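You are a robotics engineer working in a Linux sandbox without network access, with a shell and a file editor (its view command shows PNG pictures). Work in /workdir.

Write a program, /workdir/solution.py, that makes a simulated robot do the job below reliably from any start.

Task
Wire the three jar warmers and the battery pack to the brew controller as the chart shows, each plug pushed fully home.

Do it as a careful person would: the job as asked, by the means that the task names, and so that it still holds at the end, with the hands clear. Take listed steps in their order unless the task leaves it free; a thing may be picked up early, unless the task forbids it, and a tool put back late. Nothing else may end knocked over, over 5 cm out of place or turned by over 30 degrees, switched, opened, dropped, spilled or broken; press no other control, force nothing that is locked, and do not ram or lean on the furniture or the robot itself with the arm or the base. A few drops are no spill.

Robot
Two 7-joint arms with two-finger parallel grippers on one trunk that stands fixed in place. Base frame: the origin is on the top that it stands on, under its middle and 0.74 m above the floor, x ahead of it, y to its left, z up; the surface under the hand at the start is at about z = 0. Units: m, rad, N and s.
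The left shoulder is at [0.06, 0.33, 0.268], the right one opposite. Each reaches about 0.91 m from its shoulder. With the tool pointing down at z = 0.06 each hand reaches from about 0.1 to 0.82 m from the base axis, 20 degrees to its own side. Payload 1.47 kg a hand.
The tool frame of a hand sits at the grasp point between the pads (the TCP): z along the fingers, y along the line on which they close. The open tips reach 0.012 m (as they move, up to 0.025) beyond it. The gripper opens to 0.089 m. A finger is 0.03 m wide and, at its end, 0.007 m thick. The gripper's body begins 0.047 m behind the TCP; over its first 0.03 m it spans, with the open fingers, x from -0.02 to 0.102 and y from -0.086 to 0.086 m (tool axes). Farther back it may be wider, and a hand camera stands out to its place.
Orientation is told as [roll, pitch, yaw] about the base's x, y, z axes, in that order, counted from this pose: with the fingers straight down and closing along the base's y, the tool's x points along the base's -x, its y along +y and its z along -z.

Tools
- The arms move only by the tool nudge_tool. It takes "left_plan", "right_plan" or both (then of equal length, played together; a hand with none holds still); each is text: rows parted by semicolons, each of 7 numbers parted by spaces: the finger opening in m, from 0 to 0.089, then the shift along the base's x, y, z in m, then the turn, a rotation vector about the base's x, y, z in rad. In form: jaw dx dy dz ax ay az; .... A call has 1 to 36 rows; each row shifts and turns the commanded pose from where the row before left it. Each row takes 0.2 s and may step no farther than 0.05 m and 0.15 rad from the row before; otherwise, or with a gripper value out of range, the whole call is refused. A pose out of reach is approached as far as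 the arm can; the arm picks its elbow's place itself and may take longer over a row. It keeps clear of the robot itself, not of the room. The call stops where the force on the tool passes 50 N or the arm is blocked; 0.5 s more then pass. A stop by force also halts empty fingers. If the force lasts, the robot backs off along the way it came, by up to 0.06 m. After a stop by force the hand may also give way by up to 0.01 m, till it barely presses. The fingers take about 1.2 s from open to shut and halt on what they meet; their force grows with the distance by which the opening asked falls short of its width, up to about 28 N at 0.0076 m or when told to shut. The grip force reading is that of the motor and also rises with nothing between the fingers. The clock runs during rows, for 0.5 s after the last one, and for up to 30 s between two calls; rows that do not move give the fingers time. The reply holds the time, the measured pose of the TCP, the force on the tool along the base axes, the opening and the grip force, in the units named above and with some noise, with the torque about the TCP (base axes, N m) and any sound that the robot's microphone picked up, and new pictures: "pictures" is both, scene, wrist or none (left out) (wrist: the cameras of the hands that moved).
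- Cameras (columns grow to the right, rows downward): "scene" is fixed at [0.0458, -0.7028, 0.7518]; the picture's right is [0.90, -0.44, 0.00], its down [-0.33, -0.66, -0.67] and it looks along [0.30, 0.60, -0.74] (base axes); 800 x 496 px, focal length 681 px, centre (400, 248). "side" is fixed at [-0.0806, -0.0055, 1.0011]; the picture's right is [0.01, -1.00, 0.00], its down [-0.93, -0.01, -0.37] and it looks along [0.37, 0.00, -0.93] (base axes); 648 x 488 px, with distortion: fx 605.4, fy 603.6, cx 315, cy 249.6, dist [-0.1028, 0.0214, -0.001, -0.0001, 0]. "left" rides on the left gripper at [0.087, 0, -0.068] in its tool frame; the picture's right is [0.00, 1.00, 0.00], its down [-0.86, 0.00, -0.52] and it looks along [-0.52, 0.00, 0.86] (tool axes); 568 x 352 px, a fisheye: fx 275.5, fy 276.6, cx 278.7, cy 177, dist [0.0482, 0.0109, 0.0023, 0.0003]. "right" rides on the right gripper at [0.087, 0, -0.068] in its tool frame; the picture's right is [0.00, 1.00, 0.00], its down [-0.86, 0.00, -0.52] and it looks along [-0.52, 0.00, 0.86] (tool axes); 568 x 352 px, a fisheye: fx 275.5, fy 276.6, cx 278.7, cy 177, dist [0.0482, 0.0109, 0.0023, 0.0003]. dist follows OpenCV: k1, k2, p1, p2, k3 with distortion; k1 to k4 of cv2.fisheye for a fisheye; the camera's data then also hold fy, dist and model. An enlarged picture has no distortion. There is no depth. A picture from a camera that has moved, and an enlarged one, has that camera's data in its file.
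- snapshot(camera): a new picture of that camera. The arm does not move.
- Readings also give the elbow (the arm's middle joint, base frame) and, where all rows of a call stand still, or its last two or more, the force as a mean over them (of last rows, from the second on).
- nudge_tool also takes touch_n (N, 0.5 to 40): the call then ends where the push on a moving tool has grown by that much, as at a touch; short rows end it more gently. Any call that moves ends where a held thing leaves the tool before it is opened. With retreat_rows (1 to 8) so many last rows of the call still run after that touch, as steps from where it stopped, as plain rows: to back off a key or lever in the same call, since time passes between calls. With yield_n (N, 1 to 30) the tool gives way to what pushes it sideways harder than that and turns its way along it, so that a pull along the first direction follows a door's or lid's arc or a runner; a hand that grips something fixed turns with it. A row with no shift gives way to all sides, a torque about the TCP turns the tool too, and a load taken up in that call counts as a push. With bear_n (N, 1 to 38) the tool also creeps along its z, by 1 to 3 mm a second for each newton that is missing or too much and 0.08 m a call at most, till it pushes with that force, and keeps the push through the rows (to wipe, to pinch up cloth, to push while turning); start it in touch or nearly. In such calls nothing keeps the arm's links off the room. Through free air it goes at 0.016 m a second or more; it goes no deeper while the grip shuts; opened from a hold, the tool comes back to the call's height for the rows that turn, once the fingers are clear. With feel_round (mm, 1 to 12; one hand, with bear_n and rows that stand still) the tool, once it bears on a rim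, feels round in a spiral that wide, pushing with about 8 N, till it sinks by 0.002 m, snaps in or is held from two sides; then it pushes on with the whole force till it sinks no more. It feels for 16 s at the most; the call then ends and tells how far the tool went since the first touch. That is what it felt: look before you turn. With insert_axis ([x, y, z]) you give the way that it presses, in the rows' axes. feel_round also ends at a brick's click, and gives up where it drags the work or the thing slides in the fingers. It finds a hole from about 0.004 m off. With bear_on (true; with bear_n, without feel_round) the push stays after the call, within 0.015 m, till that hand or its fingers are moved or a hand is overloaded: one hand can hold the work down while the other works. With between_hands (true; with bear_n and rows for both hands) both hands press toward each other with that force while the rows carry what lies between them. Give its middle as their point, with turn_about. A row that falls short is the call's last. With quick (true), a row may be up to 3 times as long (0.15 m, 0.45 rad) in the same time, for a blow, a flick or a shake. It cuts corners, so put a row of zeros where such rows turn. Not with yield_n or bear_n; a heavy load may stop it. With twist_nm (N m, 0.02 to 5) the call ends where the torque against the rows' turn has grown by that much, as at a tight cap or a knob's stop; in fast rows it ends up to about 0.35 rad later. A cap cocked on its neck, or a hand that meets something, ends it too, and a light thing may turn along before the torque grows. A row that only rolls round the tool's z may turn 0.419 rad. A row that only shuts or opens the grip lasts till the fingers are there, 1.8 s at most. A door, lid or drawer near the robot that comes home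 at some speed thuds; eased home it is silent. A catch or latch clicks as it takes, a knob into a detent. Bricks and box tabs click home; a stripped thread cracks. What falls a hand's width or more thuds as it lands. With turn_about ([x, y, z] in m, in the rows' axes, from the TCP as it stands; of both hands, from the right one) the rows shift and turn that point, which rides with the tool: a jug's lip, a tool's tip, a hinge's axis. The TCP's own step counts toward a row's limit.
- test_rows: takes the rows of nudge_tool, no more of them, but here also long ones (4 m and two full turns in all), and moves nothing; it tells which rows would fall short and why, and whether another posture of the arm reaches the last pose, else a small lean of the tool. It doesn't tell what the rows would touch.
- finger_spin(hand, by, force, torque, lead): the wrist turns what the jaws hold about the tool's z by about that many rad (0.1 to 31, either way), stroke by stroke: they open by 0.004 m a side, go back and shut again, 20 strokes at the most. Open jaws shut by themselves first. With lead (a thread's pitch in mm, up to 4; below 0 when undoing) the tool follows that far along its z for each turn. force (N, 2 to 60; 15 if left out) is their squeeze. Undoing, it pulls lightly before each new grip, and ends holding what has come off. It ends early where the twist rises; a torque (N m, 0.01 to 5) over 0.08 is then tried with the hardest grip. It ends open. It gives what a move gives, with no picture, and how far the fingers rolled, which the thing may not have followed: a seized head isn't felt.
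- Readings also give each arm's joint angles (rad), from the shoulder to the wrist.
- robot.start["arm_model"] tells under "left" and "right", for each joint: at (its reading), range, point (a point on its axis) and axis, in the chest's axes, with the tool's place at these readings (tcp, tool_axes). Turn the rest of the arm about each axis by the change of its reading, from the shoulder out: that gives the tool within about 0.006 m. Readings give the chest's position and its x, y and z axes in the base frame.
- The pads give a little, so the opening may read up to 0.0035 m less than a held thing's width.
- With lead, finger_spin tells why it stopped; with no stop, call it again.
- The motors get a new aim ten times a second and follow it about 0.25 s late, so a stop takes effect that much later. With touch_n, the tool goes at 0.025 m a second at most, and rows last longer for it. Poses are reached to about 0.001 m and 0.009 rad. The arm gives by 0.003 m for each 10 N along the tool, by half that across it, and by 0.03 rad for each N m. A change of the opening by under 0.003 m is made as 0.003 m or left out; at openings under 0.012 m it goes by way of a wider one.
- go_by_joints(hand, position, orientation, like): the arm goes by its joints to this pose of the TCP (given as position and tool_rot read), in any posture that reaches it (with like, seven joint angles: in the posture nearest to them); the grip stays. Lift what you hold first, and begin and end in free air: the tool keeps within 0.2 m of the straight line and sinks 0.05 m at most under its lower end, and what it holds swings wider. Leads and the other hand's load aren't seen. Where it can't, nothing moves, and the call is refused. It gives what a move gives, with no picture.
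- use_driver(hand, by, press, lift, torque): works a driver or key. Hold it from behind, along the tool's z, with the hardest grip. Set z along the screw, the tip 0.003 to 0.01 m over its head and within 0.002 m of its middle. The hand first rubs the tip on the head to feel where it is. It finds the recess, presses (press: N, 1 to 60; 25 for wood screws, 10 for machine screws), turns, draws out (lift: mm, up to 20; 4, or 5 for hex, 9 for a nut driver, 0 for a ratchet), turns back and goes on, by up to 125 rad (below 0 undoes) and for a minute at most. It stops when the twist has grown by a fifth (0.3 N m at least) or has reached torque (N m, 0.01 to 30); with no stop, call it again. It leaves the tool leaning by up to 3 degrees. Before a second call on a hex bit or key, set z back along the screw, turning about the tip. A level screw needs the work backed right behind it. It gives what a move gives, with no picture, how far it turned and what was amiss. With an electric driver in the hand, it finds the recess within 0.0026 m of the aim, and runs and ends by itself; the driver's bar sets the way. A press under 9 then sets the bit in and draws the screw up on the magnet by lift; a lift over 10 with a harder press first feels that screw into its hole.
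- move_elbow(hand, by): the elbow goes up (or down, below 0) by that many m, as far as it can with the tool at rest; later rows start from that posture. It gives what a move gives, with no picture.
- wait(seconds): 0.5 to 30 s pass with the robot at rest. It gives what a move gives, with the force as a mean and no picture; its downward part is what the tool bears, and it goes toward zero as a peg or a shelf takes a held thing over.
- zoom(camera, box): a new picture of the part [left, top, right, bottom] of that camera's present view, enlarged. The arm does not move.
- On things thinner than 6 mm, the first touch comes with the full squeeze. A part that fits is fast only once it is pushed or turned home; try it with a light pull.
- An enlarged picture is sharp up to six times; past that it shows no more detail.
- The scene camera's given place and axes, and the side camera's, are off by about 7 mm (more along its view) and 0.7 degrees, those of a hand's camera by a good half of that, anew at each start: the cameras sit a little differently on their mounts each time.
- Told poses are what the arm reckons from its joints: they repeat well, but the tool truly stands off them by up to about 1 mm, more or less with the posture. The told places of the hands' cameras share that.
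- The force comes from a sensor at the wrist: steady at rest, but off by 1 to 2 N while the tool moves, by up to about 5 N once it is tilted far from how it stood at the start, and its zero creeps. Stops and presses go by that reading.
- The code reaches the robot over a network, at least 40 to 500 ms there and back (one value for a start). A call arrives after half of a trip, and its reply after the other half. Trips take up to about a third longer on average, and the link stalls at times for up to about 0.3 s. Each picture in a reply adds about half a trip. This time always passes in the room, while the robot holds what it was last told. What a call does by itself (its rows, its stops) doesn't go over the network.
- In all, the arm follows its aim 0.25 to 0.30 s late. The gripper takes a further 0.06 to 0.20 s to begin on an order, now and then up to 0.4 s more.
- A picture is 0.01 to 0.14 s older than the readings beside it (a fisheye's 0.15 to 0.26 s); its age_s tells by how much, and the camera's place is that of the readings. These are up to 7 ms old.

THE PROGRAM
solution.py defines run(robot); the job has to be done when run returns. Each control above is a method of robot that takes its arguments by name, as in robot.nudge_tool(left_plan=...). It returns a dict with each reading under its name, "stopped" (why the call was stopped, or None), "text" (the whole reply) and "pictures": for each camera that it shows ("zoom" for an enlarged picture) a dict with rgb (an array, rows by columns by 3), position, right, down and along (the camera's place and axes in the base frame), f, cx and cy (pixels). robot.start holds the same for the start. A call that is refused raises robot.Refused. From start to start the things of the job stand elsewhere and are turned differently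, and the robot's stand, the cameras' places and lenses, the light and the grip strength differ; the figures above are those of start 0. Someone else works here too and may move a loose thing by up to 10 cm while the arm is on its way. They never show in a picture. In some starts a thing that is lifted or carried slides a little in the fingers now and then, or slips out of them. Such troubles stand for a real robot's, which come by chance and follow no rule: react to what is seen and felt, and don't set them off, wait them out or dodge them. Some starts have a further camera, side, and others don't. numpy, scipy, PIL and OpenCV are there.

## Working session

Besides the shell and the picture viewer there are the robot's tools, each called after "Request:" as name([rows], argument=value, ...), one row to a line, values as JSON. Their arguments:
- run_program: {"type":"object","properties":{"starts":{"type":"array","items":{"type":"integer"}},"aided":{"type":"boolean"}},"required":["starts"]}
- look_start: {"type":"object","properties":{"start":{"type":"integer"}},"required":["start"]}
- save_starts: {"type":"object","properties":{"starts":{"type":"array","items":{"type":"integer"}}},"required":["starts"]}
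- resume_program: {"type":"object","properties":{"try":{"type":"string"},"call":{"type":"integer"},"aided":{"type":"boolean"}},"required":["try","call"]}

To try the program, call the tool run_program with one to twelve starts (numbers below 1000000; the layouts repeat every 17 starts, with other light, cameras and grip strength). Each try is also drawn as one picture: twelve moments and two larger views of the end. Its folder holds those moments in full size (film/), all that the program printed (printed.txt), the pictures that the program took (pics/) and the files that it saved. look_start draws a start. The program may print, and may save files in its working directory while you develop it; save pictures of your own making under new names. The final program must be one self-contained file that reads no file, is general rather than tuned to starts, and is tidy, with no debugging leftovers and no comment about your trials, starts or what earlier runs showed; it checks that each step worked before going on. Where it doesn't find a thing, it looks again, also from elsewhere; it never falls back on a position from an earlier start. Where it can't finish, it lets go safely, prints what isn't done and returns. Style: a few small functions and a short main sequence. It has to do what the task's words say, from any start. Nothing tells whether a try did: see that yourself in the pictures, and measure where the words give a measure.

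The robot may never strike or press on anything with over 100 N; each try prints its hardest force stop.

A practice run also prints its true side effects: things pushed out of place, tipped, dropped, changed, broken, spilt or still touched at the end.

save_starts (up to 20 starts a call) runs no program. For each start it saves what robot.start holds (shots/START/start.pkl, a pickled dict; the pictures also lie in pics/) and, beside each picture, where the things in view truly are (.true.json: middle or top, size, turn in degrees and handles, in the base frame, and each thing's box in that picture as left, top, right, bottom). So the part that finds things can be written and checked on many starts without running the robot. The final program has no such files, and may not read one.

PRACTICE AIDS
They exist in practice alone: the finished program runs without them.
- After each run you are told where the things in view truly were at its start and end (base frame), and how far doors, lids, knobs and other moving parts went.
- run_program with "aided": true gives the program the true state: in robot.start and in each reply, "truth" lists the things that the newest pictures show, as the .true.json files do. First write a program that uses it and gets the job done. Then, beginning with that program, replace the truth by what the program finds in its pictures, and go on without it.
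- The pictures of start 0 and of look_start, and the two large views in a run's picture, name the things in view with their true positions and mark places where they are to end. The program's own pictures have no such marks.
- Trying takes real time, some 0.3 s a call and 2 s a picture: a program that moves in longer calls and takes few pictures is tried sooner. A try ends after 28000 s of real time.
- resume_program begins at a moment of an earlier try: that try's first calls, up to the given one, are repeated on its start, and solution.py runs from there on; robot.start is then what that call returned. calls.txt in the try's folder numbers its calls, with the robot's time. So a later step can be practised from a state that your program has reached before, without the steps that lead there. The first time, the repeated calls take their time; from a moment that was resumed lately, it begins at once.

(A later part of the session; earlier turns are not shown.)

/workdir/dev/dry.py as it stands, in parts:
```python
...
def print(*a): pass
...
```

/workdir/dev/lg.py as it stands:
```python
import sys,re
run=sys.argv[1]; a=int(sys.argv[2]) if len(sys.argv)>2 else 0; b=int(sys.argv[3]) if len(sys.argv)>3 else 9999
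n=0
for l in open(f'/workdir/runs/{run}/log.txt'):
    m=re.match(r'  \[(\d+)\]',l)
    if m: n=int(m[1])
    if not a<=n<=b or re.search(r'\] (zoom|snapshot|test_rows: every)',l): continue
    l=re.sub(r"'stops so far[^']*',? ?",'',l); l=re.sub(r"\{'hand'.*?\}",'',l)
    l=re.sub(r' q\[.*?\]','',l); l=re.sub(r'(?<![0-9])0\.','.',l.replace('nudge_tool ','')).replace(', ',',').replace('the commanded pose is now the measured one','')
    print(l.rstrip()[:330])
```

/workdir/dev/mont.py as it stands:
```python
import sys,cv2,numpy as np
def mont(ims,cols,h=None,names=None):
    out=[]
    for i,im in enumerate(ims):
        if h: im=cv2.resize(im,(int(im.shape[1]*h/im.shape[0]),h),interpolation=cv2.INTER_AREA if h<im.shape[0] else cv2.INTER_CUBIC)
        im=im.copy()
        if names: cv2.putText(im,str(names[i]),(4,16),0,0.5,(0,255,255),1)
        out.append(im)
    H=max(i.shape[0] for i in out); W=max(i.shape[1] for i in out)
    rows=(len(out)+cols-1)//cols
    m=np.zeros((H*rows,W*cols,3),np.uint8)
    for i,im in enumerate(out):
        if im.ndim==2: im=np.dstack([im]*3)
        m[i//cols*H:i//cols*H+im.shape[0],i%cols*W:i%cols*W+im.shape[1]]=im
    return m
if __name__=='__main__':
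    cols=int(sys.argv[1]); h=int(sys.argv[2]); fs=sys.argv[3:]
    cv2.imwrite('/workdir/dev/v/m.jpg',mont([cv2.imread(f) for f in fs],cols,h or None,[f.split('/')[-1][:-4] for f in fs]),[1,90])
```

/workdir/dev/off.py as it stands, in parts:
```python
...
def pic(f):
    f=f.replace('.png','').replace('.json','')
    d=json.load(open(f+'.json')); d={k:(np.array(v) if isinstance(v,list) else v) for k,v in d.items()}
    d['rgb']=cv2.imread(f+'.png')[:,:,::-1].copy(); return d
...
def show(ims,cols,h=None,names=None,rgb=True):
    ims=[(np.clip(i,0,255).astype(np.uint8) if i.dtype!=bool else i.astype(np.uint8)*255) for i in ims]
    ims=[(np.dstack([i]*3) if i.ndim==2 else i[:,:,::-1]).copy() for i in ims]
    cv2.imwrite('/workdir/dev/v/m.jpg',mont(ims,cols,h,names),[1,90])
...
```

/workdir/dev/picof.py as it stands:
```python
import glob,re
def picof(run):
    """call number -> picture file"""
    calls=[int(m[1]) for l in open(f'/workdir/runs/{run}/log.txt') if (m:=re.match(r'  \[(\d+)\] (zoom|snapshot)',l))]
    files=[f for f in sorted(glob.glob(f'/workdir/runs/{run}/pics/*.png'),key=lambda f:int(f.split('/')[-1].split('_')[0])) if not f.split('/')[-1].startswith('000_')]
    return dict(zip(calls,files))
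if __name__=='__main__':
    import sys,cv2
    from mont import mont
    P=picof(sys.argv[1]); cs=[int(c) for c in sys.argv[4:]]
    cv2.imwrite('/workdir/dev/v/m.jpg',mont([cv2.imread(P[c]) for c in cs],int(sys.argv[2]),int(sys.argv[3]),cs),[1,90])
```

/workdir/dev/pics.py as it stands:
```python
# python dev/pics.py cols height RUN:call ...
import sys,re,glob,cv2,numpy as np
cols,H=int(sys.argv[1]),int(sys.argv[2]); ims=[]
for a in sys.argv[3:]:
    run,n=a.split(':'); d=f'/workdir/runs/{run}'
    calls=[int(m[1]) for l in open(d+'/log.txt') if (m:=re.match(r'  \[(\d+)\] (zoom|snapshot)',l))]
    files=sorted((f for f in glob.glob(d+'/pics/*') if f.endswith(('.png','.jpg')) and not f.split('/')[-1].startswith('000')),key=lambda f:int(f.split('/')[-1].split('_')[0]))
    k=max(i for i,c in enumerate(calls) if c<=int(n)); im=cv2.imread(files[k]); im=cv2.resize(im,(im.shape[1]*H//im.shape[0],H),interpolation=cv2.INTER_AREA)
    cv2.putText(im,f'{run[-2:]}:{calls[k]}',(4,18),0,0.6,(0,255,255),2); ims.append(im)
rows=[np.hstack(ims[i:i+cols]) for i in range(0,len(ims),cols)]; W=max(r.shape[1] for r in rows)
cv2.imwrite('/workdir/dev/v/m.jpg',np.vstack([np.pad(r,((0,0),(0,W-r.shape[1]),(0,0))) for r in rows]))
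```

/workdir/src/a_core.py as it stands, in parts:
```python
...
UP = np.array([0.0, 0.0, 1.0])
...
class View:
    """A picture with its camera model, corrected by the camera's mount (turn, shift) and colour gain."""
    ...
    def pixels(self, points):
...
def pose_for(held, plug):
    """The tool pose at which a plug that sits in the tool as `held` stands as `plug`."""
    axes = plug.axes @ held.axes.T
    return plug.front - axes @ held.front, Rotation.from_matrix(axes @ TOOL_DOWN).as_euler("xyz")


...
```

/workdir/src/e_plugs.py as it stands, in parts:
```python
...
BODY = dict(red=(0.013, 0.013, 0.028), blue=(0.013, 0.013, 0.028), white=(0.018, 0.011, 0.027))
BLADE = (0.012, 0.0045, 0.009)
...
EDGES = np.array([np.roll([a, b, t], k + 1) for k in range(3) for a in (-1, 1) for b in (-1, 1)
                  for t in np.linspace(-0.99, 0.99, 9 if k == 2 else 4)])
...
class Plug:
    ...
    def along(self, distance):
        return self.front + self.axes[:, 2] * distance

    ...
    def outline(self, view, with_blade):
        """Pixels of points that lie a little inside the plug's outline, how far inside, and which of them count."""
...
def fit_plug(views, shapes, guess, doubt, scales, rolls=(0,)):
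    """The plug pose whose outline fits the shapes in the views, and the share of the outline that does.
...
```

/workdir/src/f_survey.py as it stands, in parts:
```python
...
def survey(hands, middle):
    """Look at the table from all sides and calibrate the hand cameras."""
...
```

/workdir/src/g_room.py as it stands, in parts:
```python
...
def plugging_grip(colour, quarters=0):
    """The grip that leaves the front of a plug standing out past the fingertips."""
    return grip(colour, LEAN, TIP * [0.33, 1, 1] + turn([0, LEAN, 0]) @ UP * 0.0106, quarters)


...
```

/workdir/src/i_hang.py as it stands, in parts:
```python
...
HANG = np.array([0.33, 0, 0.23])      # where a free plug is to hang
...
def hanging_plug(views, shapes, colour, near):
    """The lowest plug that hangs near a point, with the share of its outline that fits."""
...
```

```bash
cd /workdir/dev; grep "^WIRE" ../runs/035_start133/log.txt ../runs/030_start31/log.txt ../runs/031_start99/log.txt ../runs/032_start116/log.txt | cut -c9-; python lg.py 035_start133 896 925 | cut -c1-330; tail -3 ../runs/035_start133/log.txt | cut -c1-200
```

```text
035_start133/log.txt:WIRE red lead 1 [('left', 0, 0), ('right', 15, 0)] picker left call 38
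035_start133/log.txt:WIRE power lead [('left', 270, 1), ('right', -180, 0)] picker right call 201
035_start133/log.txt:WIRE blue lead 3 [('left', -30, 0), ('right', -45, 0)] picker left call 352
035_start133/log.txt:WIRE blue lead 1 [('left', 0, 0), ('right', -20, 0)] picker left call 505
035_start133/log.txt:WIRE red lead 3 [('left', -10, 0), ('right', -10, 0)] picker right call 648
035_start133/log.txt:WIRE blue lead 2 [('right', 5, 0), ('left', -10, 0)] picker right call 819
030_start31/log.txt:WIRE power lead [('left', 270, 1), ('right', -180, 0)] picker right call 39
031_start99/log.txt:WIRE power lead [('left', 270, 1), ('right', -180, 0)] picker right call 39
032_start116/log.txt:WIRE red lead 1 [('right', -10, 0), ('left', 15, 0)] picker right call 39
032_start116/log.txt:WIRE power lead [('left', 270, 1), ('right', -180, 0)] picker right call 144
032_start116/log.txt:WIRE blue lead 1 [('left', 0, 0), ('right', -20, 0)] picker left call 254
032_start116/log.txt:WIRE red lead 3 [('left', -15, 0), ('right', -10, 0)] picker left call 355
032_start116/log.txt:WIRE blue lead 3 [('left', -20, 0), ('right', -45, 0)] picker left call 464
032_start116/log.txt:WIRE blue lead 2 [('right', 5, 0), ('left', -10, 0)] picker right call 572
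032_start116/log.txt:WIRE red lead 2 [('left', 0, 0), ('right', 0, 0)] picker left call 680
  [896] t=1762.5 R p[.2991,-.0547,.0618] r[.002,-.735,.079] f[1.0,.3,3.1] m[.05,-.12,.0] w.0132/27.3 {'touch_n': 40}
  eased [-.0029  .0011 -.0121] [1.3 .3 2.8] .3169013757849254
GRIP pressed right blue call 897 width .0132 truth None ('front-socket',[-3.0,1.1,1.9])
  [898] t=1764.5 R p[.2979,-.0554,.0609] r[.003,-.726,.077] f[.2,.0,-.3] m[.04,-.01,-.01] w.0187/.1
  [899] t=1766.4 R p[.298,-.0555,.1099] r[.003,-.726,.077] f[-.4,.0,-.7] m[.01,-.07,-.04] w.0192/.1
  [900] t=1773.9 R p[.2379,-.0549,.2601] r[.005,-.726,.077] f[.0,.0,-.2] m[.03,-.03,-.01] w.0187/.0 {'touch_n': 8}
  [902] t=1781.5 R p[.3298,-.4003,.3604] r[.003,-.003,-1.571] f[.0,.0,-.3] m[-.02,-.01,.01] w.0187/.0
  [903] t=1782.6 go_by_joints R p[.3298,-.4002,.3603] r[.002,-.003,-1.571] f[-.3,.1,-.4] m[-.03,-.05,.01] w.0187/.0
  [904] t=1790.5 L p[.2041,-.1605,.1941] r[.0,-.478,.065] f[.0,.2,-.4] m[-.01,.0,.01] w.0132/27.9
  [905] t=1792.4 L p[.1882,-.1712,.1826] r[-.004,-.633,-.085] f[-.1,.5,-.9] m[-.04,-.07,-.02] w.0132/27.6  ['left hand out of reach,approached as far as the arm can: row 6 (row 6: the arm would meet the other arm; short by .003 m and .035 rad)']
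TROUBLE the left hand fell short of its goal (None) 905
  [907] t=1797.4 L p[.1884,-.1712,.1826] r[-.003,-.632,-.084] f[-.4,.4,-.8] m[-.03,-.08,-.01] w.0132/28.1
TROUBLE the left hand fell short of its goal (None) 907
  [909] t=1802.4 L p[.1884,-.1711,.1826] r[-.003,-.632,-.084] f[-.2,.4,-.9] m[-.03,-.08,-.02] w.0132/27.9
TROUBLE the left hand fell short of its goal (None) 909
  [911] t=1807.3 L p[.1884,-.1711,.1826] r[-.003,-.632,-.084] f[-.4,.4,-.9] m[-.04,-.08,-.02] w.0127/28.0
TROUBLE the left hand fell short of its goal (None) 911
  [913] t=1812.3 L p[.1884,-.1711,.1826] r[-.003,-.632,-.084] f[-.5,.4,-.8] m[-.04,-.09,-.01] w.0127/28.0
TROUBLE the left hand fell short of its goal (None) 913
  [915] t=1817.2 L p[.1884,-.1712,.1826] r[-.003,-.632,-.084] f[-.4,.4,-.7] m[-.03,-.08,-.01] w.0127/28.4
TROUBLE the left hand fell short of its goal (None) 915
  [917] t=1822.2 L p[.1884,-.1711,.1826] r[-.003,-.632,-.084] f[-.4,.5,-.8] m[-.04,-.08,-.02] w.0127/28.4
TROUBLE the left hand fell short of its goal (None) 917
  [919] t=1827.1 L p[.1884,-.1711,.1826] r[-.003,-.632,-.084] f[-.5,.5,-.7] m[-.05,-.08,-.01] w.0127/27.6
TROUBLE the left hand fell short of its goal (None) 919
  [921] t=1832.0 L p[.1884,-.1711,.1826] r[-.003,-.632,-.084] f[-.5,.5,-.7] m[-.04,-.08,-.02] w.0127/27.9
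TROUBLE the left hand fell short of its goal (None) 921
  [923] t=1837.0 L p[.1884,-.1711,.1826] r[-.003,-.632,-.084] f[-.5,.5,-.7] m[-.04,-.08,-.01] w.0127/27.5
TROUBLE the left hand fell short of its goal (None) 923
a lead could not be plugged in at both ends
  [925] t=1838.6 L p[.1884,-.1711,.1826] r[-.003,-.632,-.084] f[-.5,.4,-.7] m[-.04,-.09,-.02] w.05/.1
  [933] snapshot scene
one setback followed another
Not done: red lead 2, blue lead 2
```

```bash
cd /workdir/dev; grep -E "^  \[(904|905)\]" ../runs/035_start133/log.txt | cut -c1-260; python lg.py 035_start133 925 940 | cut -c1-300; awk '/^WIRE blue lead 2/{f=1} f' ../runs/032_start116/log.txt | grep -m2 -B4 "GRIP hover" | cut -c1-230 | tail -6; grep -c "out of reach" ../runs/03[25]*/log.txt | grep -v ":0"; python pics.py 1 496 035_start133:906
```

```text
  [904] t=1790.5 nudge_tool L p[0.2041, -0.1605, 0.1941] r[0.0, -0.478, 0.065] f[0.0, 0.2, -0.4] m[-0.01, 0.0, 0.01] w0.0132/27.9 q[0.92, 0.19, 0.58, 1.99, -0.67, 1.09, -1.23]  
  [905] t=1792.4 nudge_tool L p[0.1882, -0.1712, 0.1826] r[-0.004, -0.633, -0.085] f[-0.1, 0.5, -0.9] m[-0.04, -0.07, -0.02] w0.0132/27.6 q[0.99, 0.21, 0.59, 2.05, -0.89, 1.06, -1.15]  ['left hand out of reach, approached as far as the arm can: row 6 (row 6: t
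  [925] t=1838.6 L p[.1884,-.1711,.1826] r[-.003,-.632,-.084] f[-.5,.4,-.7] m[-.04,-.09,-.02] w.05/.1
  [926] t=1839.7 L p[.1884,-.1712,.1826] r[-.003,-.632,-.084] f[-.4,.4,-.5] m[-.04,-.07,-.02] w.05/.0  ['left hand out of reach,approached as far as the arm can: row 2 (row 2: the arm would meet the other arm; short by .005 m and .0 rad)']
TROUBLE2 the left hand fell short of its goal (None) 926
  [928] t=1841.4 L p[.1884,-.1712,.1826] r[-.003,-.632,-.084] f[-.3,.4,-.5] m[-.04,-.06,-.02] w.0867/.1
  [929] t=1842.5 L p[.1884,-.1712,.1826] r[-.003,-.632,-.084] f[-.3,.4,-.6] m[-.04,-.07,-.02] w.0867/.1  ['left hand out of reach,approached as far as the arm can: row 2 (row 2: the arm would meet the other arm; short by .005 m and .0 rad)']
TROUBLE2 the left hand fell short of its goal (None) 929
  [931] t=1843.5 L p[.1884,-.1712,.1826] r[-.003,-.632,-.084] f[-.4,.5,-.5] m[-.05,-.07,-.03] w.0867/.0
  [932] t=1844.6 L p[.1884,-.1712,.1826] r[-.003,-.632,-.084] f[-.4,.3,-.5] m[-.03,-.07,-.01] w.0867/.1  ['left hand out of reach,approached as far as the arm can: row 2 (row 2: the arm would meet the other arm; short by .005 m and .0 rad)']
TROUBLE2 the left hand fell short of its goal (None) 932
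one setback followed another
Not done: red lead 2,blue lead 2
--
  [637] t=1400.6 nudge_tool L p[0.1928, -0.1769, 0.1752] r[-0.005, -0.728, -0.17] f[-0.5, 1.8, -0.9] m[-0.19, -0.25, -0.16] w0.0132/27.9 q[1.01, 0.22, 0.59, 2.09, -1.04, 1.03, -1.09]  
  [638] t=1403.2 nudge_tool L p[0.1934, -0.1766, 0.0893] r[0.0, -0.735, -0.18] f[-0.8, 1.6, -1.0] m[-0.18, -0.29, -0.15] w0.0132/28.2 q[1.05, 0.41, 0.53, 2.11, -1.25, 0.99, -0.88]  
  [639] t=1404.8 nudge_tool L p[0.1933, -0.1767, 0.0894] r[0.007, -0.724, -0.175] f[-0.7, 1.6, -1.1] m[-0.17, -0.29, -0.14] w0.0132/27.6 q[1.05, 0.41, 0.54, 2.1, -1.23, 1.0, -0.89]  
  [640] zoom left
GRIP hover left blue call 640 width 0.0132 truth None ('front-socket', [-0.0, 0.4, 25.5])
../runs/032_start122/log.txt:11
../runs/035_start130/log.txt:11
../runs/035_start133/log.txt:4
```

View /workdir/dev/v/m.jpg

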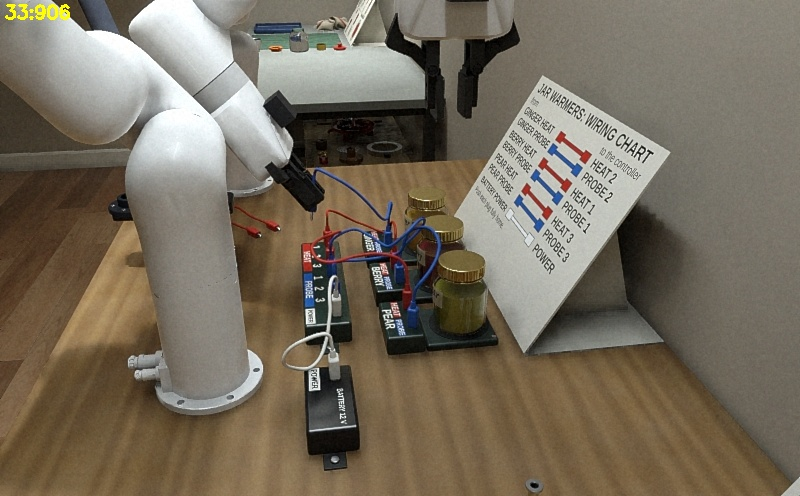

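```bash
cd /workdir/dev; grep -nE "^(WIRE|PICK|TROUBLE|ANGLES|CATCH)" ../runs/035_start130/log.txt | awk -F: '$1>1600' | cut -c1-150 | head -60; grep "^TROUBLE" ../runs/035_start130/log.txt | cut -c1-70 | tail -22
```

```text
1738:PICK right white [ 0.398  -0.325   0.0305] [-0.      0.45   -1.5765] 0.353 0.051 False [-0.2725  0.1735 -0.0037]
1745:WIRE power lead [('left', 0, 0), ('right', -180, 0)] picker right call 1282
1758:CATCH left white call 1294 fit 0.87 front [0.3251 0.0079 0.2345] way [ 0.0826  0.0285 -0.9962] truth None
1759:ANGLES [ 0.031  -0.8147  0.0651]
1783:CATCH right white call 1316 fit 0.89 front [ 0.3672 -0.0114  0.2524] way [ 0.303  -0.0494 -0.9517] truth None
1784:ANGLES [ 0.3133 -0.9657 -1.0072]
1808:CATCH left white call 1338 fit 0.93 front [0.3666 0.0165 0.2532] way [ 0.4654  0.0033 -0.8851] truth None
1809:ANGLES [-0.6625 -0.7579  1.7515]
1821:CATCH left white call 1349 fit 0.83 front [ 0.3615 -0.0268  0.2517] way [ 0.4497 -0.2719 -0.8508] truth None
1822:ANGLES [-0.5338 -0.4006  1.7919]
1823:TROUBLE the hanging plug is turned away 1349
1844:CATCH left white call 1369 fit 0.87 front [0.3658 0.0137 0.2527] way [ 0.4718 -0.0195 -0.8815] truth None
1845:ANGLES [-0.6696 -0.7438  1.7324]
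1857:CATCH left white call 1380 fit 0.81 front [ 0.3613 -0.0269  0.2524] way [ 0.4514 -0.2907 -0.8436] truth None
1858:ANGLES [-0.5254 -0.3737  1.7996]
1859:TROUBLE the hanging plug is turned away 1380
1880:CATCH left white call 1400 fit 0.94 front [0.365  0.0152 0.2527] way [ 0.4748 -0.0137 -0.88  ] truth None
1881:ANGLES [-0.675  -0.747   1.7412]
1893:CATCH left white call 1411 fit 0.83 front [ 0.3614 -0.0269  0.2523] way [ 0.459  -0.2622 -0.8489] truth None
1894:ANGLES [-0.5567 -0.418   1.7823]
1895:TROUBLE the hanging plug is turned away 1411
1916:CATCH left white call 1431 fit 0.94 front [0.3675 0.0132 0.2525] way [ 0.455  -0.0249 -0.8901] truth None
1917:ANGLES [-0.6432 -0.7415  1.7129]
1929:CATCH left white call 1442 fit 0.80 front [ 0.3607 -0.0268  0.2525] way [ 0.4615 -0.2879 -0.8391] truth None
1930:ANGLES [-0.5399 -0.3753  1.8025]
1931:TROUBLE the hanging plug is turned away 1442
1952:CATCH left white call 1462 fit 0.93 front [0.3661 0.0141 0.2528] way [ 0.4621 -0.0283 -0.8864] truth None
1953:ANGLES [-0.6539 -0.7395  1.7142]
1965:CATCH left white call 1473 fit 0.82 front [ 0.3604 -0.0262  0.2529] way [ 0.4277 -0.2707 -0.8624] truth None
1966:ANGLES [-0.5116 -0.412   1.7724]
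1967:TROUBLE the hanging plug is turned away 1473
1969:TROUBLE2 the lead has to be taken up anew 1474
1993:PICK right white [ 0.4231 -0.3725  0.0305] [-0.      0.45   -1.5469] 0.396 0.074 False [ 0.3523  0.1314 -0.0024]
2000:WIRE power lead [('left', 0, 0), ('right', -180, 0)] picker right call 1503
2013:CATCH left white call 1515 fit 0.67 front [ 0.3585 -0.0342  0.2619] way [ 0.1729 -0.405  -0.8978] truth None
2014:ANGLES [-0.5744 -1.0078 -0.0005]
2038:CATCH right white call 1537 fit 0.95 front [ 0.362  -0.0051  0.2504] way [ 0.2892  0.3698 -0.883 ] truth None
2039:ANGLES [ 0.6723 -0.9324 -0.5124]
2063:CATCH left white call 1559 fit 0.88 front [0.3632 0.0112 0.2481] way [ 0.4343 -0.1034 -0.8948] truth None
2064:ANGLES [-0.6255 -0.7295  1.5505]
2076:CATCH left white call 1570 fit 0.67 front [ 0.3535 -0.0256  0.2477] way [ 0.4226 -0.3094 -0.8519] truth None
2077:ANGLES [-0.4664 -0.3449  1.8155]
2078:TROUBLE the hanging plug is turned away 1570
2099:CATCH left white call 1590 fit 0.88 front [0.3612 0.0094 0.249 ] way [ 0.4248 -0.1056 -0.8991] truth None
2100:ANGLES [-0.6111 -0.7259  1.5427]
2112:CATCH left white call 1601 fit 0.67 front [ 0.3534 -0.0259  0.2469] way [ 0.4061 -0.3022 -0.8624] truth None
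2113:ANGLES [-0.4558 -0.3633  1.7968]
2114:TROUBLE the hanging plug is turned away 1601
2135:CATCH left white call 1621 fit 0.81 front [0.362  0.0097 0.2473] way [ 0.4613 -0.1333 -0.8772] truth None
2136:ANGLES [-0.6657 -0.6951  1.5785]
2148:CATCH left white call 1632 fit 0.67 front [ 0.353  -0.0262  0.2473] way [ 0.4073 -0.3043 -0.8611] truth None
2149:ANGLES [-0.4558 -0.3599  1.7987]
2150:TROUBLE the hanging plug is turned away 1632
2171:CATCH left white call 1652 fit 0.88 front [0.3627 0.0091 0.2483] way [ 0.4384 -0.1156 -0.8913] truth None
2172:ANGLES [-0.6317 -0.7151  1.556 ]
2184:CATCH left white call 1663 fit 0.65 front [ 0.3533 -0.0259  0.2472] way [ 0.4247 -0.308  -0.8514] truth None
2185:ANGLES [-0.4675 -0.3445  1.8194]
2186:TROUBLE the hanging plug is turned away 1663
2207:CATCH left white call 1683 fit 0.84 front [0.3617 0.0095 0.2484] way [ 0.4639 -0.1331 -0.8758] truth None
2208:ANGLES [-0.6719 -0.7014  1.5708]
TROUBLE the hanging plug is turned away 2158
TROUBLE2 the lead has to be taken up anew 2159
TROUBLE the hanging plug is turned away 2266
TROUBLE the hanging plug is turned away 2297
TROUBLE the hanging plug is turned away 2328
TROUBLE the hanging plug is turned away 2359
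TROUBLE the hanging plug is turned away 2390
TROUBLE2 the lead has to be taken up anew 2391
TROUBLE the left hand fell short of its goal (None) 2494
TROUBLE the left hand fell short of its goal (None) 2497
TROUBLE the left hand fell short of its goal (None) 2500
TROUBLE the left hand fell short of its goal (None) 2503
TROUBLE the left hand fell short of its goal (None) 2506
TROUBLE2 the lead has to be taken up anew 2507
TROUBLE a plug slipped out of the right hand 2550
TROUBLE2 the lead has to be taken up anew 2551
TROUBLE2 the right hand fell short of its goal (None) 2555
TROUBLE2 the right hand fell short of its goal (None) 2558
TROUBLE2 the right hand fell short of its goal (None) 2561
TROUBLE2 the right hand fell short of its goal (None) 2564
TROUBLE2 the right hand fell short of its goal (None) 2567
TROUBLE2 the right hand fell short of its goal (None) 2570
```

```bash
cd /workdir/dev; cat > t35.py <<'E'
import re,glob,numpy as np
legs={l.split()[0]:l.split()[1:] for l in open('/tmp/legs.txt')}
for d in sorted(glob.glob('/workdir/runs/03[25]*')):
    on=False; A=[]
    for l in open(d+'/log.txt'):
        if l.startswith('PICK'): pk=l
        if l.startswith('WIRE'):
            if on: break
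            on='power' in l; p0=pk
        if on and l.startswith('CATCH'): h=l.split()[1][0]
        if on and l.startswith('ANGLES'): A.append(h+str(np.degrees([float(x) for x in l.strip()[8:-1].split()]).round().astype(int).tolist()).replace(' ',''))
    if A: print(d[-3:],p0[5:62],' '.join(A[:5]))
E
python t35.py; python lg.py 035_start130 2485 2498 | cut -c1-260;  python lg.py 035_start130 2545 2557 | cut -c1-260
```

```text
116 right white [ 0.2951 -0.3785  0.0305] [ 0.0004  0.4498 -1 l[2,-38,-12] r[19,-55,-32]
117 right white [ 0.3988 -0.2747  0.0305] [-0.      0.4496 -1 l[4,-46,4] r[17,-58,-79] l[-35,-42,111] l[-35,-45,55]
118 right white [ 0.3447 -0.2715  0.0305] [ 0.0002  0.4495 -1 l[3,-44,4] r[19,-56,-58] l[-41,-43,106] l[-37,-44,47]
119 right white [ 0.3453 -0.3171  0.0295] [ 0.0004  0.2598 -1 l[2,-45,6] r[20,-52,-58] l[-37,-44,104] l[-35,-45,47]
120 right white [ 0.3657 -0.2899  0.0305] [-0.0004  0.4495 -1 l[-5,-48,27] r[48,-27,-119] r[48,-28,-59] l[-43,-47,66]
121 right white [ 0.3974 -0.3189  0.0305] [ 0.0003  0.4498 -1 l[3,-46,1] r[18,-57,-59] l[-37,-43,100] l[-38,-45,44]
123 right white [ 0.2986 -0.2901  0.0305] [ 0.      0.4497 -1 l[3,-44,7] r[17,-57,-56] l[-38,-43,102] l[-36,-41,43]
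124 right white [ 0.3492 -0.2801  0.0305] [ 0.0003  0.4495 -1 l[3,-44,-2] r[23,-57,-78] l[-34,-43,105] l[-37,-48,47]
125 right white [ 0.3464 -0.2384  0.0305] [-0.0003  0.4499 -1 l[4,-45,4] r[16,-58,-53] l[-34,-45,99] l[-35,-44,44]
126 right white [ 0.2949 -0.2615  0.0305] [-0.      0.4495 -1 l[3,-44,5] r[16,-56,-59] l[-38,-45,103] l[-37,-43,45]
127 right white [ 0.3969 -0.2664  0.0305] [-0.      0.4495 -1 l[3,-46,7] r[18,-57,-65] l[-37,-43,103] l[-37,-44,45]
128 right white [ 0.2988 -0.2757  0.0305] [ 0.0001  0.45   -1 l[3,-44,-2] r[23,-54,-65] l[-35,-44,103] l[-36,-44,43]
129 right white [ 0.3494 -0.275   0.0305] [ 0.      0.45   -1 l[3,-45,8] r[25,-57,-77] l[-36,-44,105] l[-36,-45,47]
130 right white [ 0.398  -0.325   0.0305] [-0.      0.45   -1 l[2,-47,4] r[18,-55,-58] l[-38,-43,100] l[-31,-23,103] l[-38,-43,99]
131 right white [ 0.3998 -0.264   0.0305] [ 0.      0.45   -1 l[13,-47,-40] l[3,-44,76] r[18,-57,-55] l[-39,-43,100] l[-37,-43,41]
132 right white [ 0.395  -0.2741  0.0305] [-0.      0.45   -1 l[2,-46,6] r[22,-57,-76] l[-39,-44,101] l[-37,-45,44]
133 right white [ 0.2944 -0.3794  0.0305] [-0.      0.45   -1 l[3,-36,-12] r[19,-56,-34]
137 right white [ 0.397  -0.2902  0.0305] [-0.      0.45   -1 l[3,-46,1] r[17,-55,-51] l[-38,-44,101] l[-35,-44,40]
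139 right white [ 0.3004 -0.291   0.0305] [ 0.      0.45   -1 l[3,-44,0] r[14,-56,-64] l[-36,-43,106] l[-36,-45,46]
140 right white [ 0.2981 -0.2863  0.0305] [-0.      0.45   -1 l[4,-43,6] r[20,-58,-58] l[-40,-44,102] l[-39,-42,45]
141 right white [ 0.3492 -0.2805  0.0305] [ 0.     0.45  -1.5 l[1,-44,9] r[21,-57,-81] r[18,-56,-26] l[-37,-42,109] l[-40,-47,52]
142 right white [ 0.3461 -0.2367  0.0305] [-0.      0.4499 -1 l[2,-46,7] r[20,-58,-73] l[-39,-45,99] l[-39,-44,49]
143 right white [ 0.2956 -0.2612  0.0305] [ 0.      0.4499 -1 l[3,-44,6] r[17,-57,-55] l[-39,-43,105] l[-37,-45,44]
  [2486] t=5143.6 L p[.2697,.0411,.3422] r[.005,-.416,-.597] f[-.9,-.8,-.3] m[.1,-.18,.1] w.0889/.0
CATCH left white call 2487 fit .80 front [.3534 .0078 .2453] way [ .4112 -.2061 -.8879] truth None
ANGLES [-.6648 -.8299  1.1439]
  [2488] t=5153.6 L p[.313,-.0294,.2726] r[-.657,-.825,1.118] f[-2.2,-1.1,-.1] m[.08,-.22,.09] w.0452/.1
  [2489] t=5155.2 L p[.3134,-.0302,.2713] r[-.67,-.833,1.145] f[-2.1,-1.2,-.2] m[.09,-.22,.08] w.0452/.0
  [2490] t=5157.1 L p[.331,.007,.2718] r[-.656,-.824,1.136] f[-2.3,-1.1,-.2] m[.1,-.24,.08] w.0452/.0
  [2491] t=5158.8 L p[.3309,.0069,.2716] r[-.656,-.824,1.135] f[-2.1,-1.2,-.2] m[.1,-.23,.09] w.0172/27.5
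GRIP caught left white call 2492 width .0172 truth None
  [2493] t=5165.0 L p[.2857,-.1891,.2389] r[.0,-.735,-.004] f[-1.8,-.9,.0] m[.09,-.22,.12] w.0172/27.9 R p[.3688,-.2039,.4735] r[-.002,1.049,-1.575] f[-2.7,-1.3,-.4] m[.11,-.17,-.39] w.0168/27.9
  [2494] t=5167.9 L p[.2857,-.1879,.1121] r[-.007,-.731,.004] f[-1.7,-.8,-.1] m[.08,-.24,.11] w.0168/27.8 R p[.3683,-.2039,.3345] r[-.004,1.051,-1.576] f[-2.7,-1.8,-.4] m[.14,-.18,-.37] w.0168/27.5  ['left hand out of reach,approached as far as the arm can: ro
TROUBLE the left hand fell short of its goal (None) 2494
  [2496] t=5171.7 L p[.2854,-.1893,.2394] r[.005,-.728,-.005] f[-1.6,-.8,-.3] m[.09,-.24,.1] w.0168/28.8 R p[.3682,-.204,.4732] r[-.002,1.049,-1.574] f[-2.7,-1.5,-.6] m[.14,-.19,-.38] w.0168/28.2
  [2497] t=5174.6 L p[.2859,-.189,.1112] r[.005,-.728,-.005] f[-1.7,-1.0,-.1] m[.11,-.22,.14] w.0168/28.1 R p[.3682,-.2043,.3349] r[-.003,1.051,-1.576] f[-2.6,-1.5,-.4] m[.12,-.17,-.36] w.0168/27.6  ['left hand out of reach,approached as far as the arm can: ro
TROUBLE the left hand fell short of its goal (None) 2497
  [2545] t=5300.2 R p[.3757,.0144,.5827] r[.0,.518,-2.848] f[-.9,-.6,-1.6] m[.1,-.17,-.02] w.0187/27.1
  [2546] t=5301.0 L p[.2584,-.0141,.3424] r[.0,-.424,.197] f[-1.7,-.5,-.6] m[.06,-.31,.03] w.0885/.1
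  [2548] t=5304.3 L p[.2696,.0407,.3422] r[.003,-.415,-.599] f[-1.1,-.4,-.3] m[.04,-.21,.08] w.0885/.0
CATCH left white call 2549 fit .78 front [ .3428 -.031   .2572] way [-.0496 -.3851 -.9216] truth None
ANGLES [ .0837 -.3376  1.6039]
  [2550] t=5311.7 R p[.33,.0186,.6644] r[-.002,1.052,-1.578] f[-2.4,-1.4,-.6] m[.14,-.14,-.34] w.0121/28.2
TROUBLE a plug slipped out of the right hand 2550
TROUBLE2 the lead has to be taken up anew 2551
  [2553] t=5313.7 R p[.3302,.0187,.664] r[-.003,1.052,-1.578] f[-2.4,-1.6,-.2] m[.14,-.16,-.35] w.0491/.1  ['heard: thud,thud']
  [2554] t=5315.9 R p[.3296,-.0334,.6931] r[-.003,1.052,-1.579] f[-2.6,-1.5,-.4] m[.16,-.16,-.37] w.0491/.1
  [2555] t=5318.2 R p[.33,-.0336,.7017] r[-.003,.619,-1.579] f[-2.2,-1.1,-.6] m[.18,-.25,-.23] w.0491/.0  ['right hand out of reach,approached as far as the arm can: row 8 (row 8: the arm is stretched; short by .002 m and .087 rad)']
TROUBLE2 the right hand fell short of its goal (None) 2555
  [2557] t=5320.2 R p[.3298,-.0335,.7015] r[-.005,.619,-1.578] f[-2.2,-1.5,-.3] m[.2,-.25,-.23] w.0862/.2
```

```bash
cd /workdir/dev; cat > t36.py <<'E'
import sys,re,json,pickle
from off import *
from picof import picof
def load(run,call):
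    P=picof(run); S=pickle.load(open(f'/workdir/runs/{run}/survey.pkl','rb'))
    l=[l for l in open(f'/workdir/runs/{run}/log.txt') if l.startswith('CATCH') and f'call {call} ' in l][0]; k=int(l.split()[1]=='right')
    V=[View(pic(P[c]),S['mounts'][k],S['gains'][k]) for c in [c for c in P if c<=call][-4:]]
    return V[2:],V[1::-1],l.split()[2]
def dr(v,plug,size=0.07,out=300,im=None):
    c=v.pixels(plug.along(-0.012)); h=size/2*v.focal[0]/np.linalg.norm(plug.front-v.origin); k=out/2/h
    im=cv2.warpAffine(np.clip(v.rgb if im is None else im,0,255).astype(np.uint8),np.array([[k,0,out/2-k*c[0]],[0,k,out/2-k*c[1]]]),(out,out),flags=cv2.INTER_CUBIC)
    at,ins=plug.outline(v,plug.colour=='white')
    for p in at[np.isfinite(ins)]: cv2.circle(im,tuple(np.round((p-c)*k+out/2).astype(int).tolist()),1,(255,0,255),-1)
    return im
if __name__=='__main__':
    ims=[]
    for a in sys.argv[1:]:
        run,call=a.split(':'); views,backs,col=load(run,int(call)); shapes=list(map(changed,views,backs))
        plug,fit=hanging_plug(views,shapes,col,HANG+UP*0.014)
        print(a,round(fit,2),np.degrees(min((pose_for(plugging_grip(col,q),plug)[1] for q in (0,2)),key=lambda a:abs(a[2]-0.35))).round())
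        for v,s in zip(views,shapes): ims+=[dr(v,plug),dr(v,plug,im=np.dstack([(s+1)*127]*3))]
    show(ims,4)
E
grep "CATCH" ../runs/035_start131/log.txt | tail -2 | cut -c1-40; python t36.py 035_start130:1338 035_start130:1349 035_start130:1570 035_start131:$(grep "CATCH" ../runs/035_start131/log.txt | tail -1 | awk '{print $5}')
```

```text
CATCH left white call 1019 fit 0.94 fron
CATCH left white call 1030 fit 0.81 fron
035_start130:1338 0.93 [-38. -43. 100.]
035_start130:1349 0.83 [-31. -23. 103.]
035_start130:1570 0.67 [-27. -20. 104.]
035_start131:1030 0.81 [-37. -43.  41.]
```

View /workdir/dev/v/m.jpg

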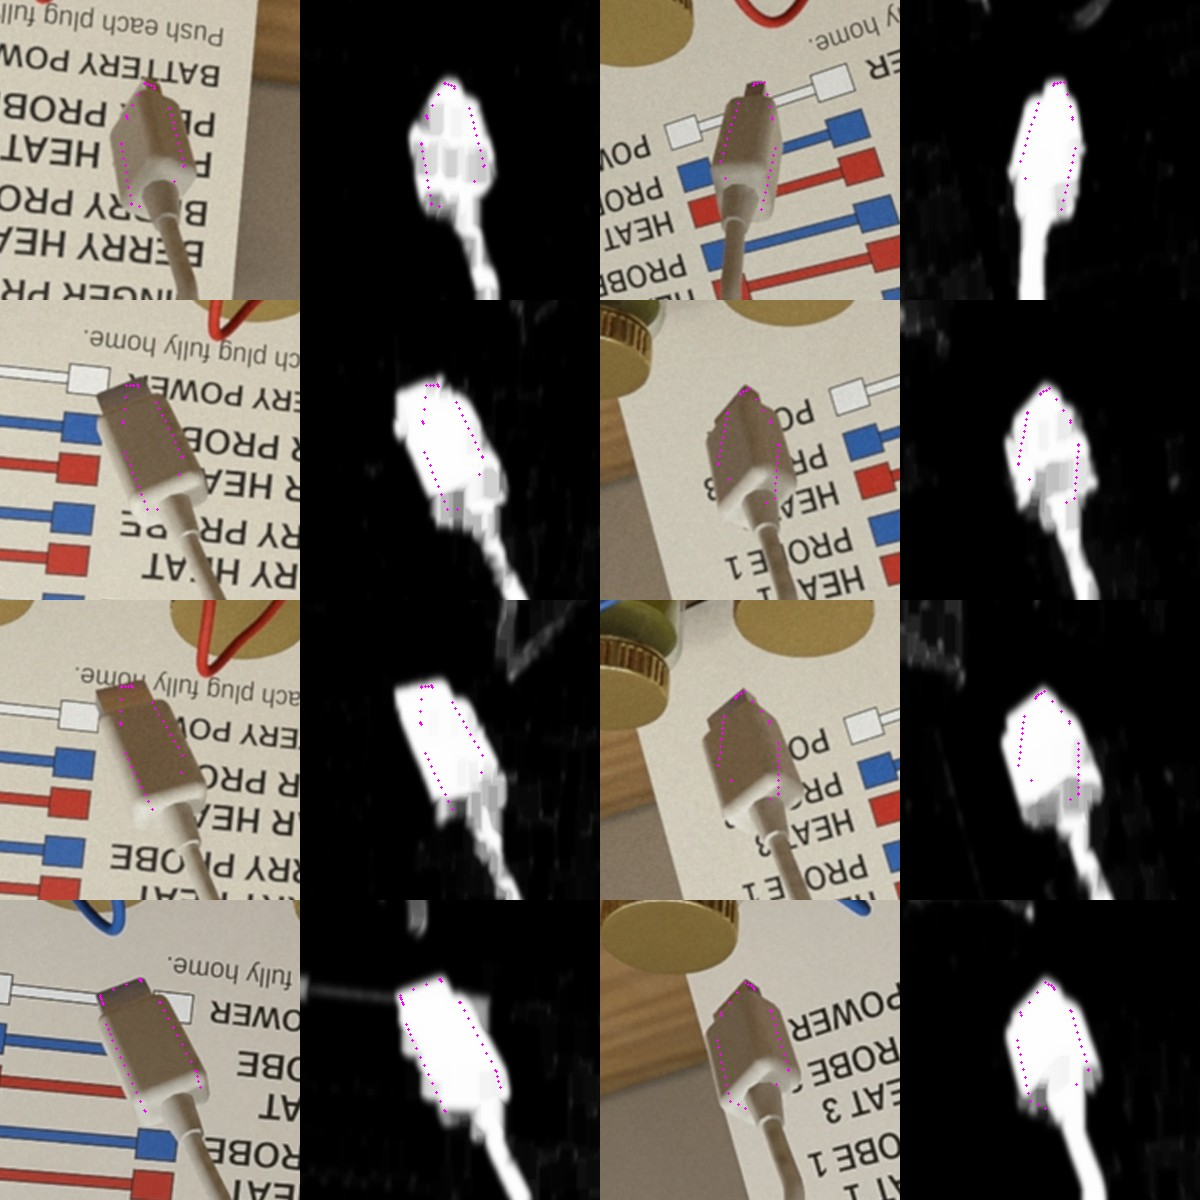

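```bash
cd /workdir/dev; cat > t37.py <<'E'
from t36 import *
import off
def two(views,shapes,col):
    t=time.time(); p1,f1=hanging_plug(views,shapes,col,HANG+UP*0.014); t1=time.time()-t
    p2,f2=fit_plug(views,shapes,p1,np.array([0.01,0.01,0.01,0.3,0.3,10]),(0.003,0.0012,0.0005),np.arange(8)*np.pi/8)
    return p1,f1,p2,f2,t1
ang=lambda plug,col: np.degrees(min((pose_for(plugging_grip(col,q),plug)[1] for q in (0,2)),key=lambda a:abs(a[2]))).round().astype(int)
for run in sys.argv[1:]:
    calls=[int(l.split()[4]) for l in open(f'/workdir/runs/{run}/log.txt') if l.startswith('CATCH') and 'white' in l]
    for c in (calls[:4] if '130' not in run else [1349,1570,1825//1 and calls[25],calls[-1],calls[-2],2487]):
        views,backs,col=load(run,c); shapes=list(map(changed,views,backs)); p1,f1,p2,f2,t1=two(views,shapes,col)
        print(run[-3:],c,'%.1fs'%t1,ang(p1,col),'%.2f'%f1,ang(p2,col),'%.2f'%f2,((p2.front-p1.front)*1000).round(1),flush=True)
E
(python t37.py 035_start130 035_start131 035_start141 > /tmp/a.txt &  python t37.py 032_start120 035_start128 035_start142 035_start133 > /tmp/b.txt; wait); cat /tmp/a.txt /tmp/b.txt
```

```text
130 1349 1.7s [-31 -23 103] 0.83 [-31 -23 103] 0.83 [-0.  0.  0.]
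130 1570 1.9s [-27 -20 104] 0.67 [-23  -7 111] 0.64 [ 0.6 -2.2 -0.3]
130 1747 1.7s [-33 -43  48] 0.77 [-33 -43  47] 0.77 [ 0. -0.  0.]
130 2549 1.8s [-10 -64 -77] 0.78 [-11 -64 -77] 0.76 [-0.  0.  0.]
130 2487 1.6s [-38 -48  66] 0.80 [-38 -48  65] 0.80 [-0. -0.  0.]
130 2487 1.3s [-38 -48  66] 0.80 [-38 -48  65] 0.80 [-0. -0.  0.]
131 964 1.6s [ 13 -47 -40] 0.83 [ 13 -47 -40] 0.81 [-0. -0. -0.]
131 975 1.7s [  3 -44  76] 0.91 [  2 -44  76] 0.92 [ 0.  0. -0.]
131 997 1.7s [ 18 -57 -55] 0.90 [ 18 -57 -56] 0.90 [-0.  0.  0.]
131 1019 1.2s [-39 -43 100] 0.94 [-40 -43 100] 0.90 [ 0.1  0.  -0. ]
141 1070 1.4s [  1 -44   9] 0.85 [  1 -44  10] 0.84 [-0.  0.  0.]
141 1092 2.0s [ 21 -57 -81] 0.88 [ 21 -57 -81] 0.88 [ 0.  0. -0.]
141 1103 1.6s [ 18 -56 -26] 0.94 [ 19 -56 -26] 0.94 [-0.  0.  0.]
141 1125 1.8s [-37 -42 109] 0.96 [-37 -42 109] 0.96 [-0.  0.  0.]
120 1298 1.7s [ -5 -48  27] 0.85 [ -6 -48  27] 0.85 [ 0. -0.  0.]
120 1324 1.7s [  48  -27 -119] 0.96 [  48  -27 -119] 0.95 [-0. -0.  0.]
120 1335 1.9s [ 48 -28 -59] 0.81 [ 49 -29 -58] 0.80 [-0.  0.  0.]
120 1358 1.9s [-43 -47  66] 0.92 [-43 -47  66] 0.91 [ 0. -0. -0.]
128 729 1.5s [  3 -44  -2] 0.91 [  3 -42   4] 0.87 [-0.4 -0.   0.6]
128 751 1.4s [ 23 -54 -65] 0.86 [ 24 -54 -65] 0.87 [0. 0. 0.]
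128 774 1.5s [-35 -44 103] 0.93 [-35 -44 103] 0.91 [ 0. -0. -0.]
128 785 1.6s [-36 -44  43] 0.91 [-36 -44  43] 0.91 [ 0. -0. -0.]
142 1106 2.0s [  2 -46   7] 0.85 [  2 -47   8] 0.82 [ 0.2 -0.  -0.3]
142 1128 1.9s [ 20 -58 -73] 0.93 [ 20 -58 -73] 0.93 [ 0. -0. -0.]
142 1151 1.6s [-39 -45  99] 0.96 [-39 -45  99] 0.96 [ 0.  0. -0.]
142 1162 1.3s [-39 -44  49] 0.78 [-39 -44  49] 0.78 [ 0. -0.  0.]
133 213 1.7s [  9 -44  74] 0.90 [  9 -44  74] 0.90 [0. 0. 0.]
133 235 1.9s [ 19 -56 -34] 0.84 [ 19 -56 -35] 0.82 [0. 0. 0.]
```

```bash
cd /workdir/dev; cat > t38.py <<'E'
from t36 import *
import off
def covered(plug,view,shape):
    mask=np.zeros(shape.shape,np.uint8)
    for size,middle in ((BODY[plug.colour],-0.5),(BLADE,0.5))[:1+(plug.colour=='white')]:
        pts=view.pixels(plug.front+(EDGES*np.array(size)/2+UP*size[2]*middle)@plug.axes.T)
        cv2.fillConvexPoly(mask,cv2.convexHull(np.int32(pts*16)),1,shift=4)
    return np.sign(shape[mask>0]).sum()*(np.linalg.norm(plug.front-view.origin)/view.focal[0])**2*1e6
ang=lambda plug,col: np.degrees(min((pose_for(plugging_grip(col,q),plug)[1] for q in (0,2)),key=lambda a:abs(a[2]))).round().astype(int)
orig=off.fit_plug
def spy(views,shapes,guess,doubt,scales,rolls):
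    out=[orig(views,shapes,guess,doubt,scales,(r,)) for r in rolls]
    seen=set(); txt=''
    for p,f in sorted(out,key=lambda o:-sum(covered(o[0],v,s) for v,s in zip(views,shapes))):
        a=ang(p,'white'); key=round(a[2]/12)
        if key not in seen and len(seen)<3: txt+=' | %s %.2f %.0f'%(str(a).replace(' ',','),f,sum(covered(p,v,s) for v,s in zip(views,shapes)))
        seen.add(key)
    spy.txt=txt
    return orig(views,shapes,guess,doubt,scales,rolls)
off.fit_plug=spy
for run in sys.argv[1:]:
    calls=[int(l.split()[4]) for l in open(f'/workdir/runs/{run}/log.txt') if l.startswith('CATCH') and 'white' in l]
    for c in (calls[:4] if '130' not in run else [1349,1570,calls[25],calls[-1],calls[-2]]):
        views,backs,col=load(run,c); shapes=list(map(changed,views,backs)); p,f=hanging_plug(views,shapes,col,HANG+UP*0.014)
        print(run[-3:],c,ang(p,col)[2],spy.txt,flush=True)
E
(python t38.py 035_start130 035_start131 035_start141 > /tmp/a.txt &  python t38.py 032_start120 035_start128 035_start142 035_start133 > /tmp/b.txt; wait); cat /tmp/a.txt /tmp/b.txt | sed 's/,,*/,/g'
```

```text
130 1349 103  | [-31,-23,103] 0.83 845 | [-37,-44,45] 0.69 792 | [,8,-71,-47] 0.67 787
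130 1570 104  | [-25,-13,108] 0.62 857 | [,-4,-68,-42] 0.63 788 | [-35,-62,0] 0.63 735
130 1747 48  | [-31,-25,107] 0.72 938 | [-33,-43,48] 0.77 891 | [,-4,-69,-28] 0.70 851
130 2549 -77  | [-10,-64,-77] 0.78 972 | [-29,-54,-47] 0.86 885 | [-13,-22,31] 0.61 704
130 2487 66  | [-42,-38,96] 0.77 731 | [-38,-48,66] 0.80 731 | [,24,-57,-56] 0.23 619
131 964 -40  | [,13,-47,-40] 0.83 907 | [,4,-43,3] 0.75 890 | [-37,-40,102] 0.71 876
131 975 76  | [,3,-44,76] 0.91 930 | [,4,-34,-65] 0.64 759 | [,-3,-39,29] 0.68 743
131 997 -55  | [,18,-57,-55] 0.90 832 | [,17,-57,-54] 0.90 832 | [,-5,-64,2] 0.61 683
131 1019 100  | [-39,-43,100] 0.94 765 | [-33,-49,66] 0.67 665 | [,32,-47,-65] 0.47 599
141 1070 9  | [-21,-49,87] 0.72 961 | [,1,-44,9] 0.85 923 | [,3,-46,-34] 0.76 879
141 1092 -81  | [,21,-57,-81] 0.88 788 | [,10,-56,-58] 0.66 718 | [-21,-25,83] 0.46 562
141 1103 -26  | [,18,-56,-26] 0.94 969 | [,42,-40,-93] 0.64 939 | [-10,-60,48] 0.73 889
141 1125 109  | [-37,-42,109] 0.96 790 | [,34,-30,-89] 0.62 643 | [-20,-56,39] 0.56 618
120 1298 27  | [,-5,-48,27] 0.85 879 | [-27,-47,81] 0.61 870
120 1324 -119  | [,48,-27,-119] 0.96 738 | [-48,-56,79] 0.50 626 | [,41,-58,-61] 0.38 603
120 1335 -59  | [,48,-28,-59] 0.81 933 | [,26,-71,13] 0.61 904 | [,38,-70,0] 0.55 898
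120 1358 66  | [-43,-47,66] 0.92 783 | [,16,-68,-39] 0.51 758 | [-45,-26,116] 0.75 733
128 729 -2  | [-18,-45,92] 0.58 1000 | [,3,-42,3] 0.86 976 | [,3,-46,-25] 0.84 929
128 751 -65  | [,33,-53,-83] 0.80 817 | [,23,-54,-65] 0.86 784 | [-40,-40,75] 0.53 633
128 774 103  | [-35,-44,103] 0.93 851 | [-25,-55,49] 0.64 689 | [,31,-38,-81] 0.60 670
128 785 43  | [-36,-44,43] 0.91 898 | [-31,-25,102] 0.68 866 | [,-3,-72,-32] 0.71 843
142 1106 7  | [-32,-49,91] 0.75 892 | [,2,-46,7] 0.85 890
142 1128 -73  | [,20,-58,-73] 0.93 799 | [,16,-57,-61] 0.84 758 | [-33,-32,73] 0.53 565
142 1151 99  | [-39,-45,99] 0.96 780 | [-26,-55,52] 0.64 642 | [,34,-45,-68] 0.54 604
142 1162 49  | [-37,-43,49] 0.83 834 | [-41,-27,97] 0.70 771 | [-17,-68,-17] 0.58 763
133 213 74  | [,9,-44,74] 0.90 822 | [,2,-34,-71] 0.63 706 | [,-6,-39,36] 0.53 661
133 235 -34  | [,39,-43,-101] 0.71 888 | [,19,-56,-34] 0.84 866 | [-11,-61,38] 0.62 795
```

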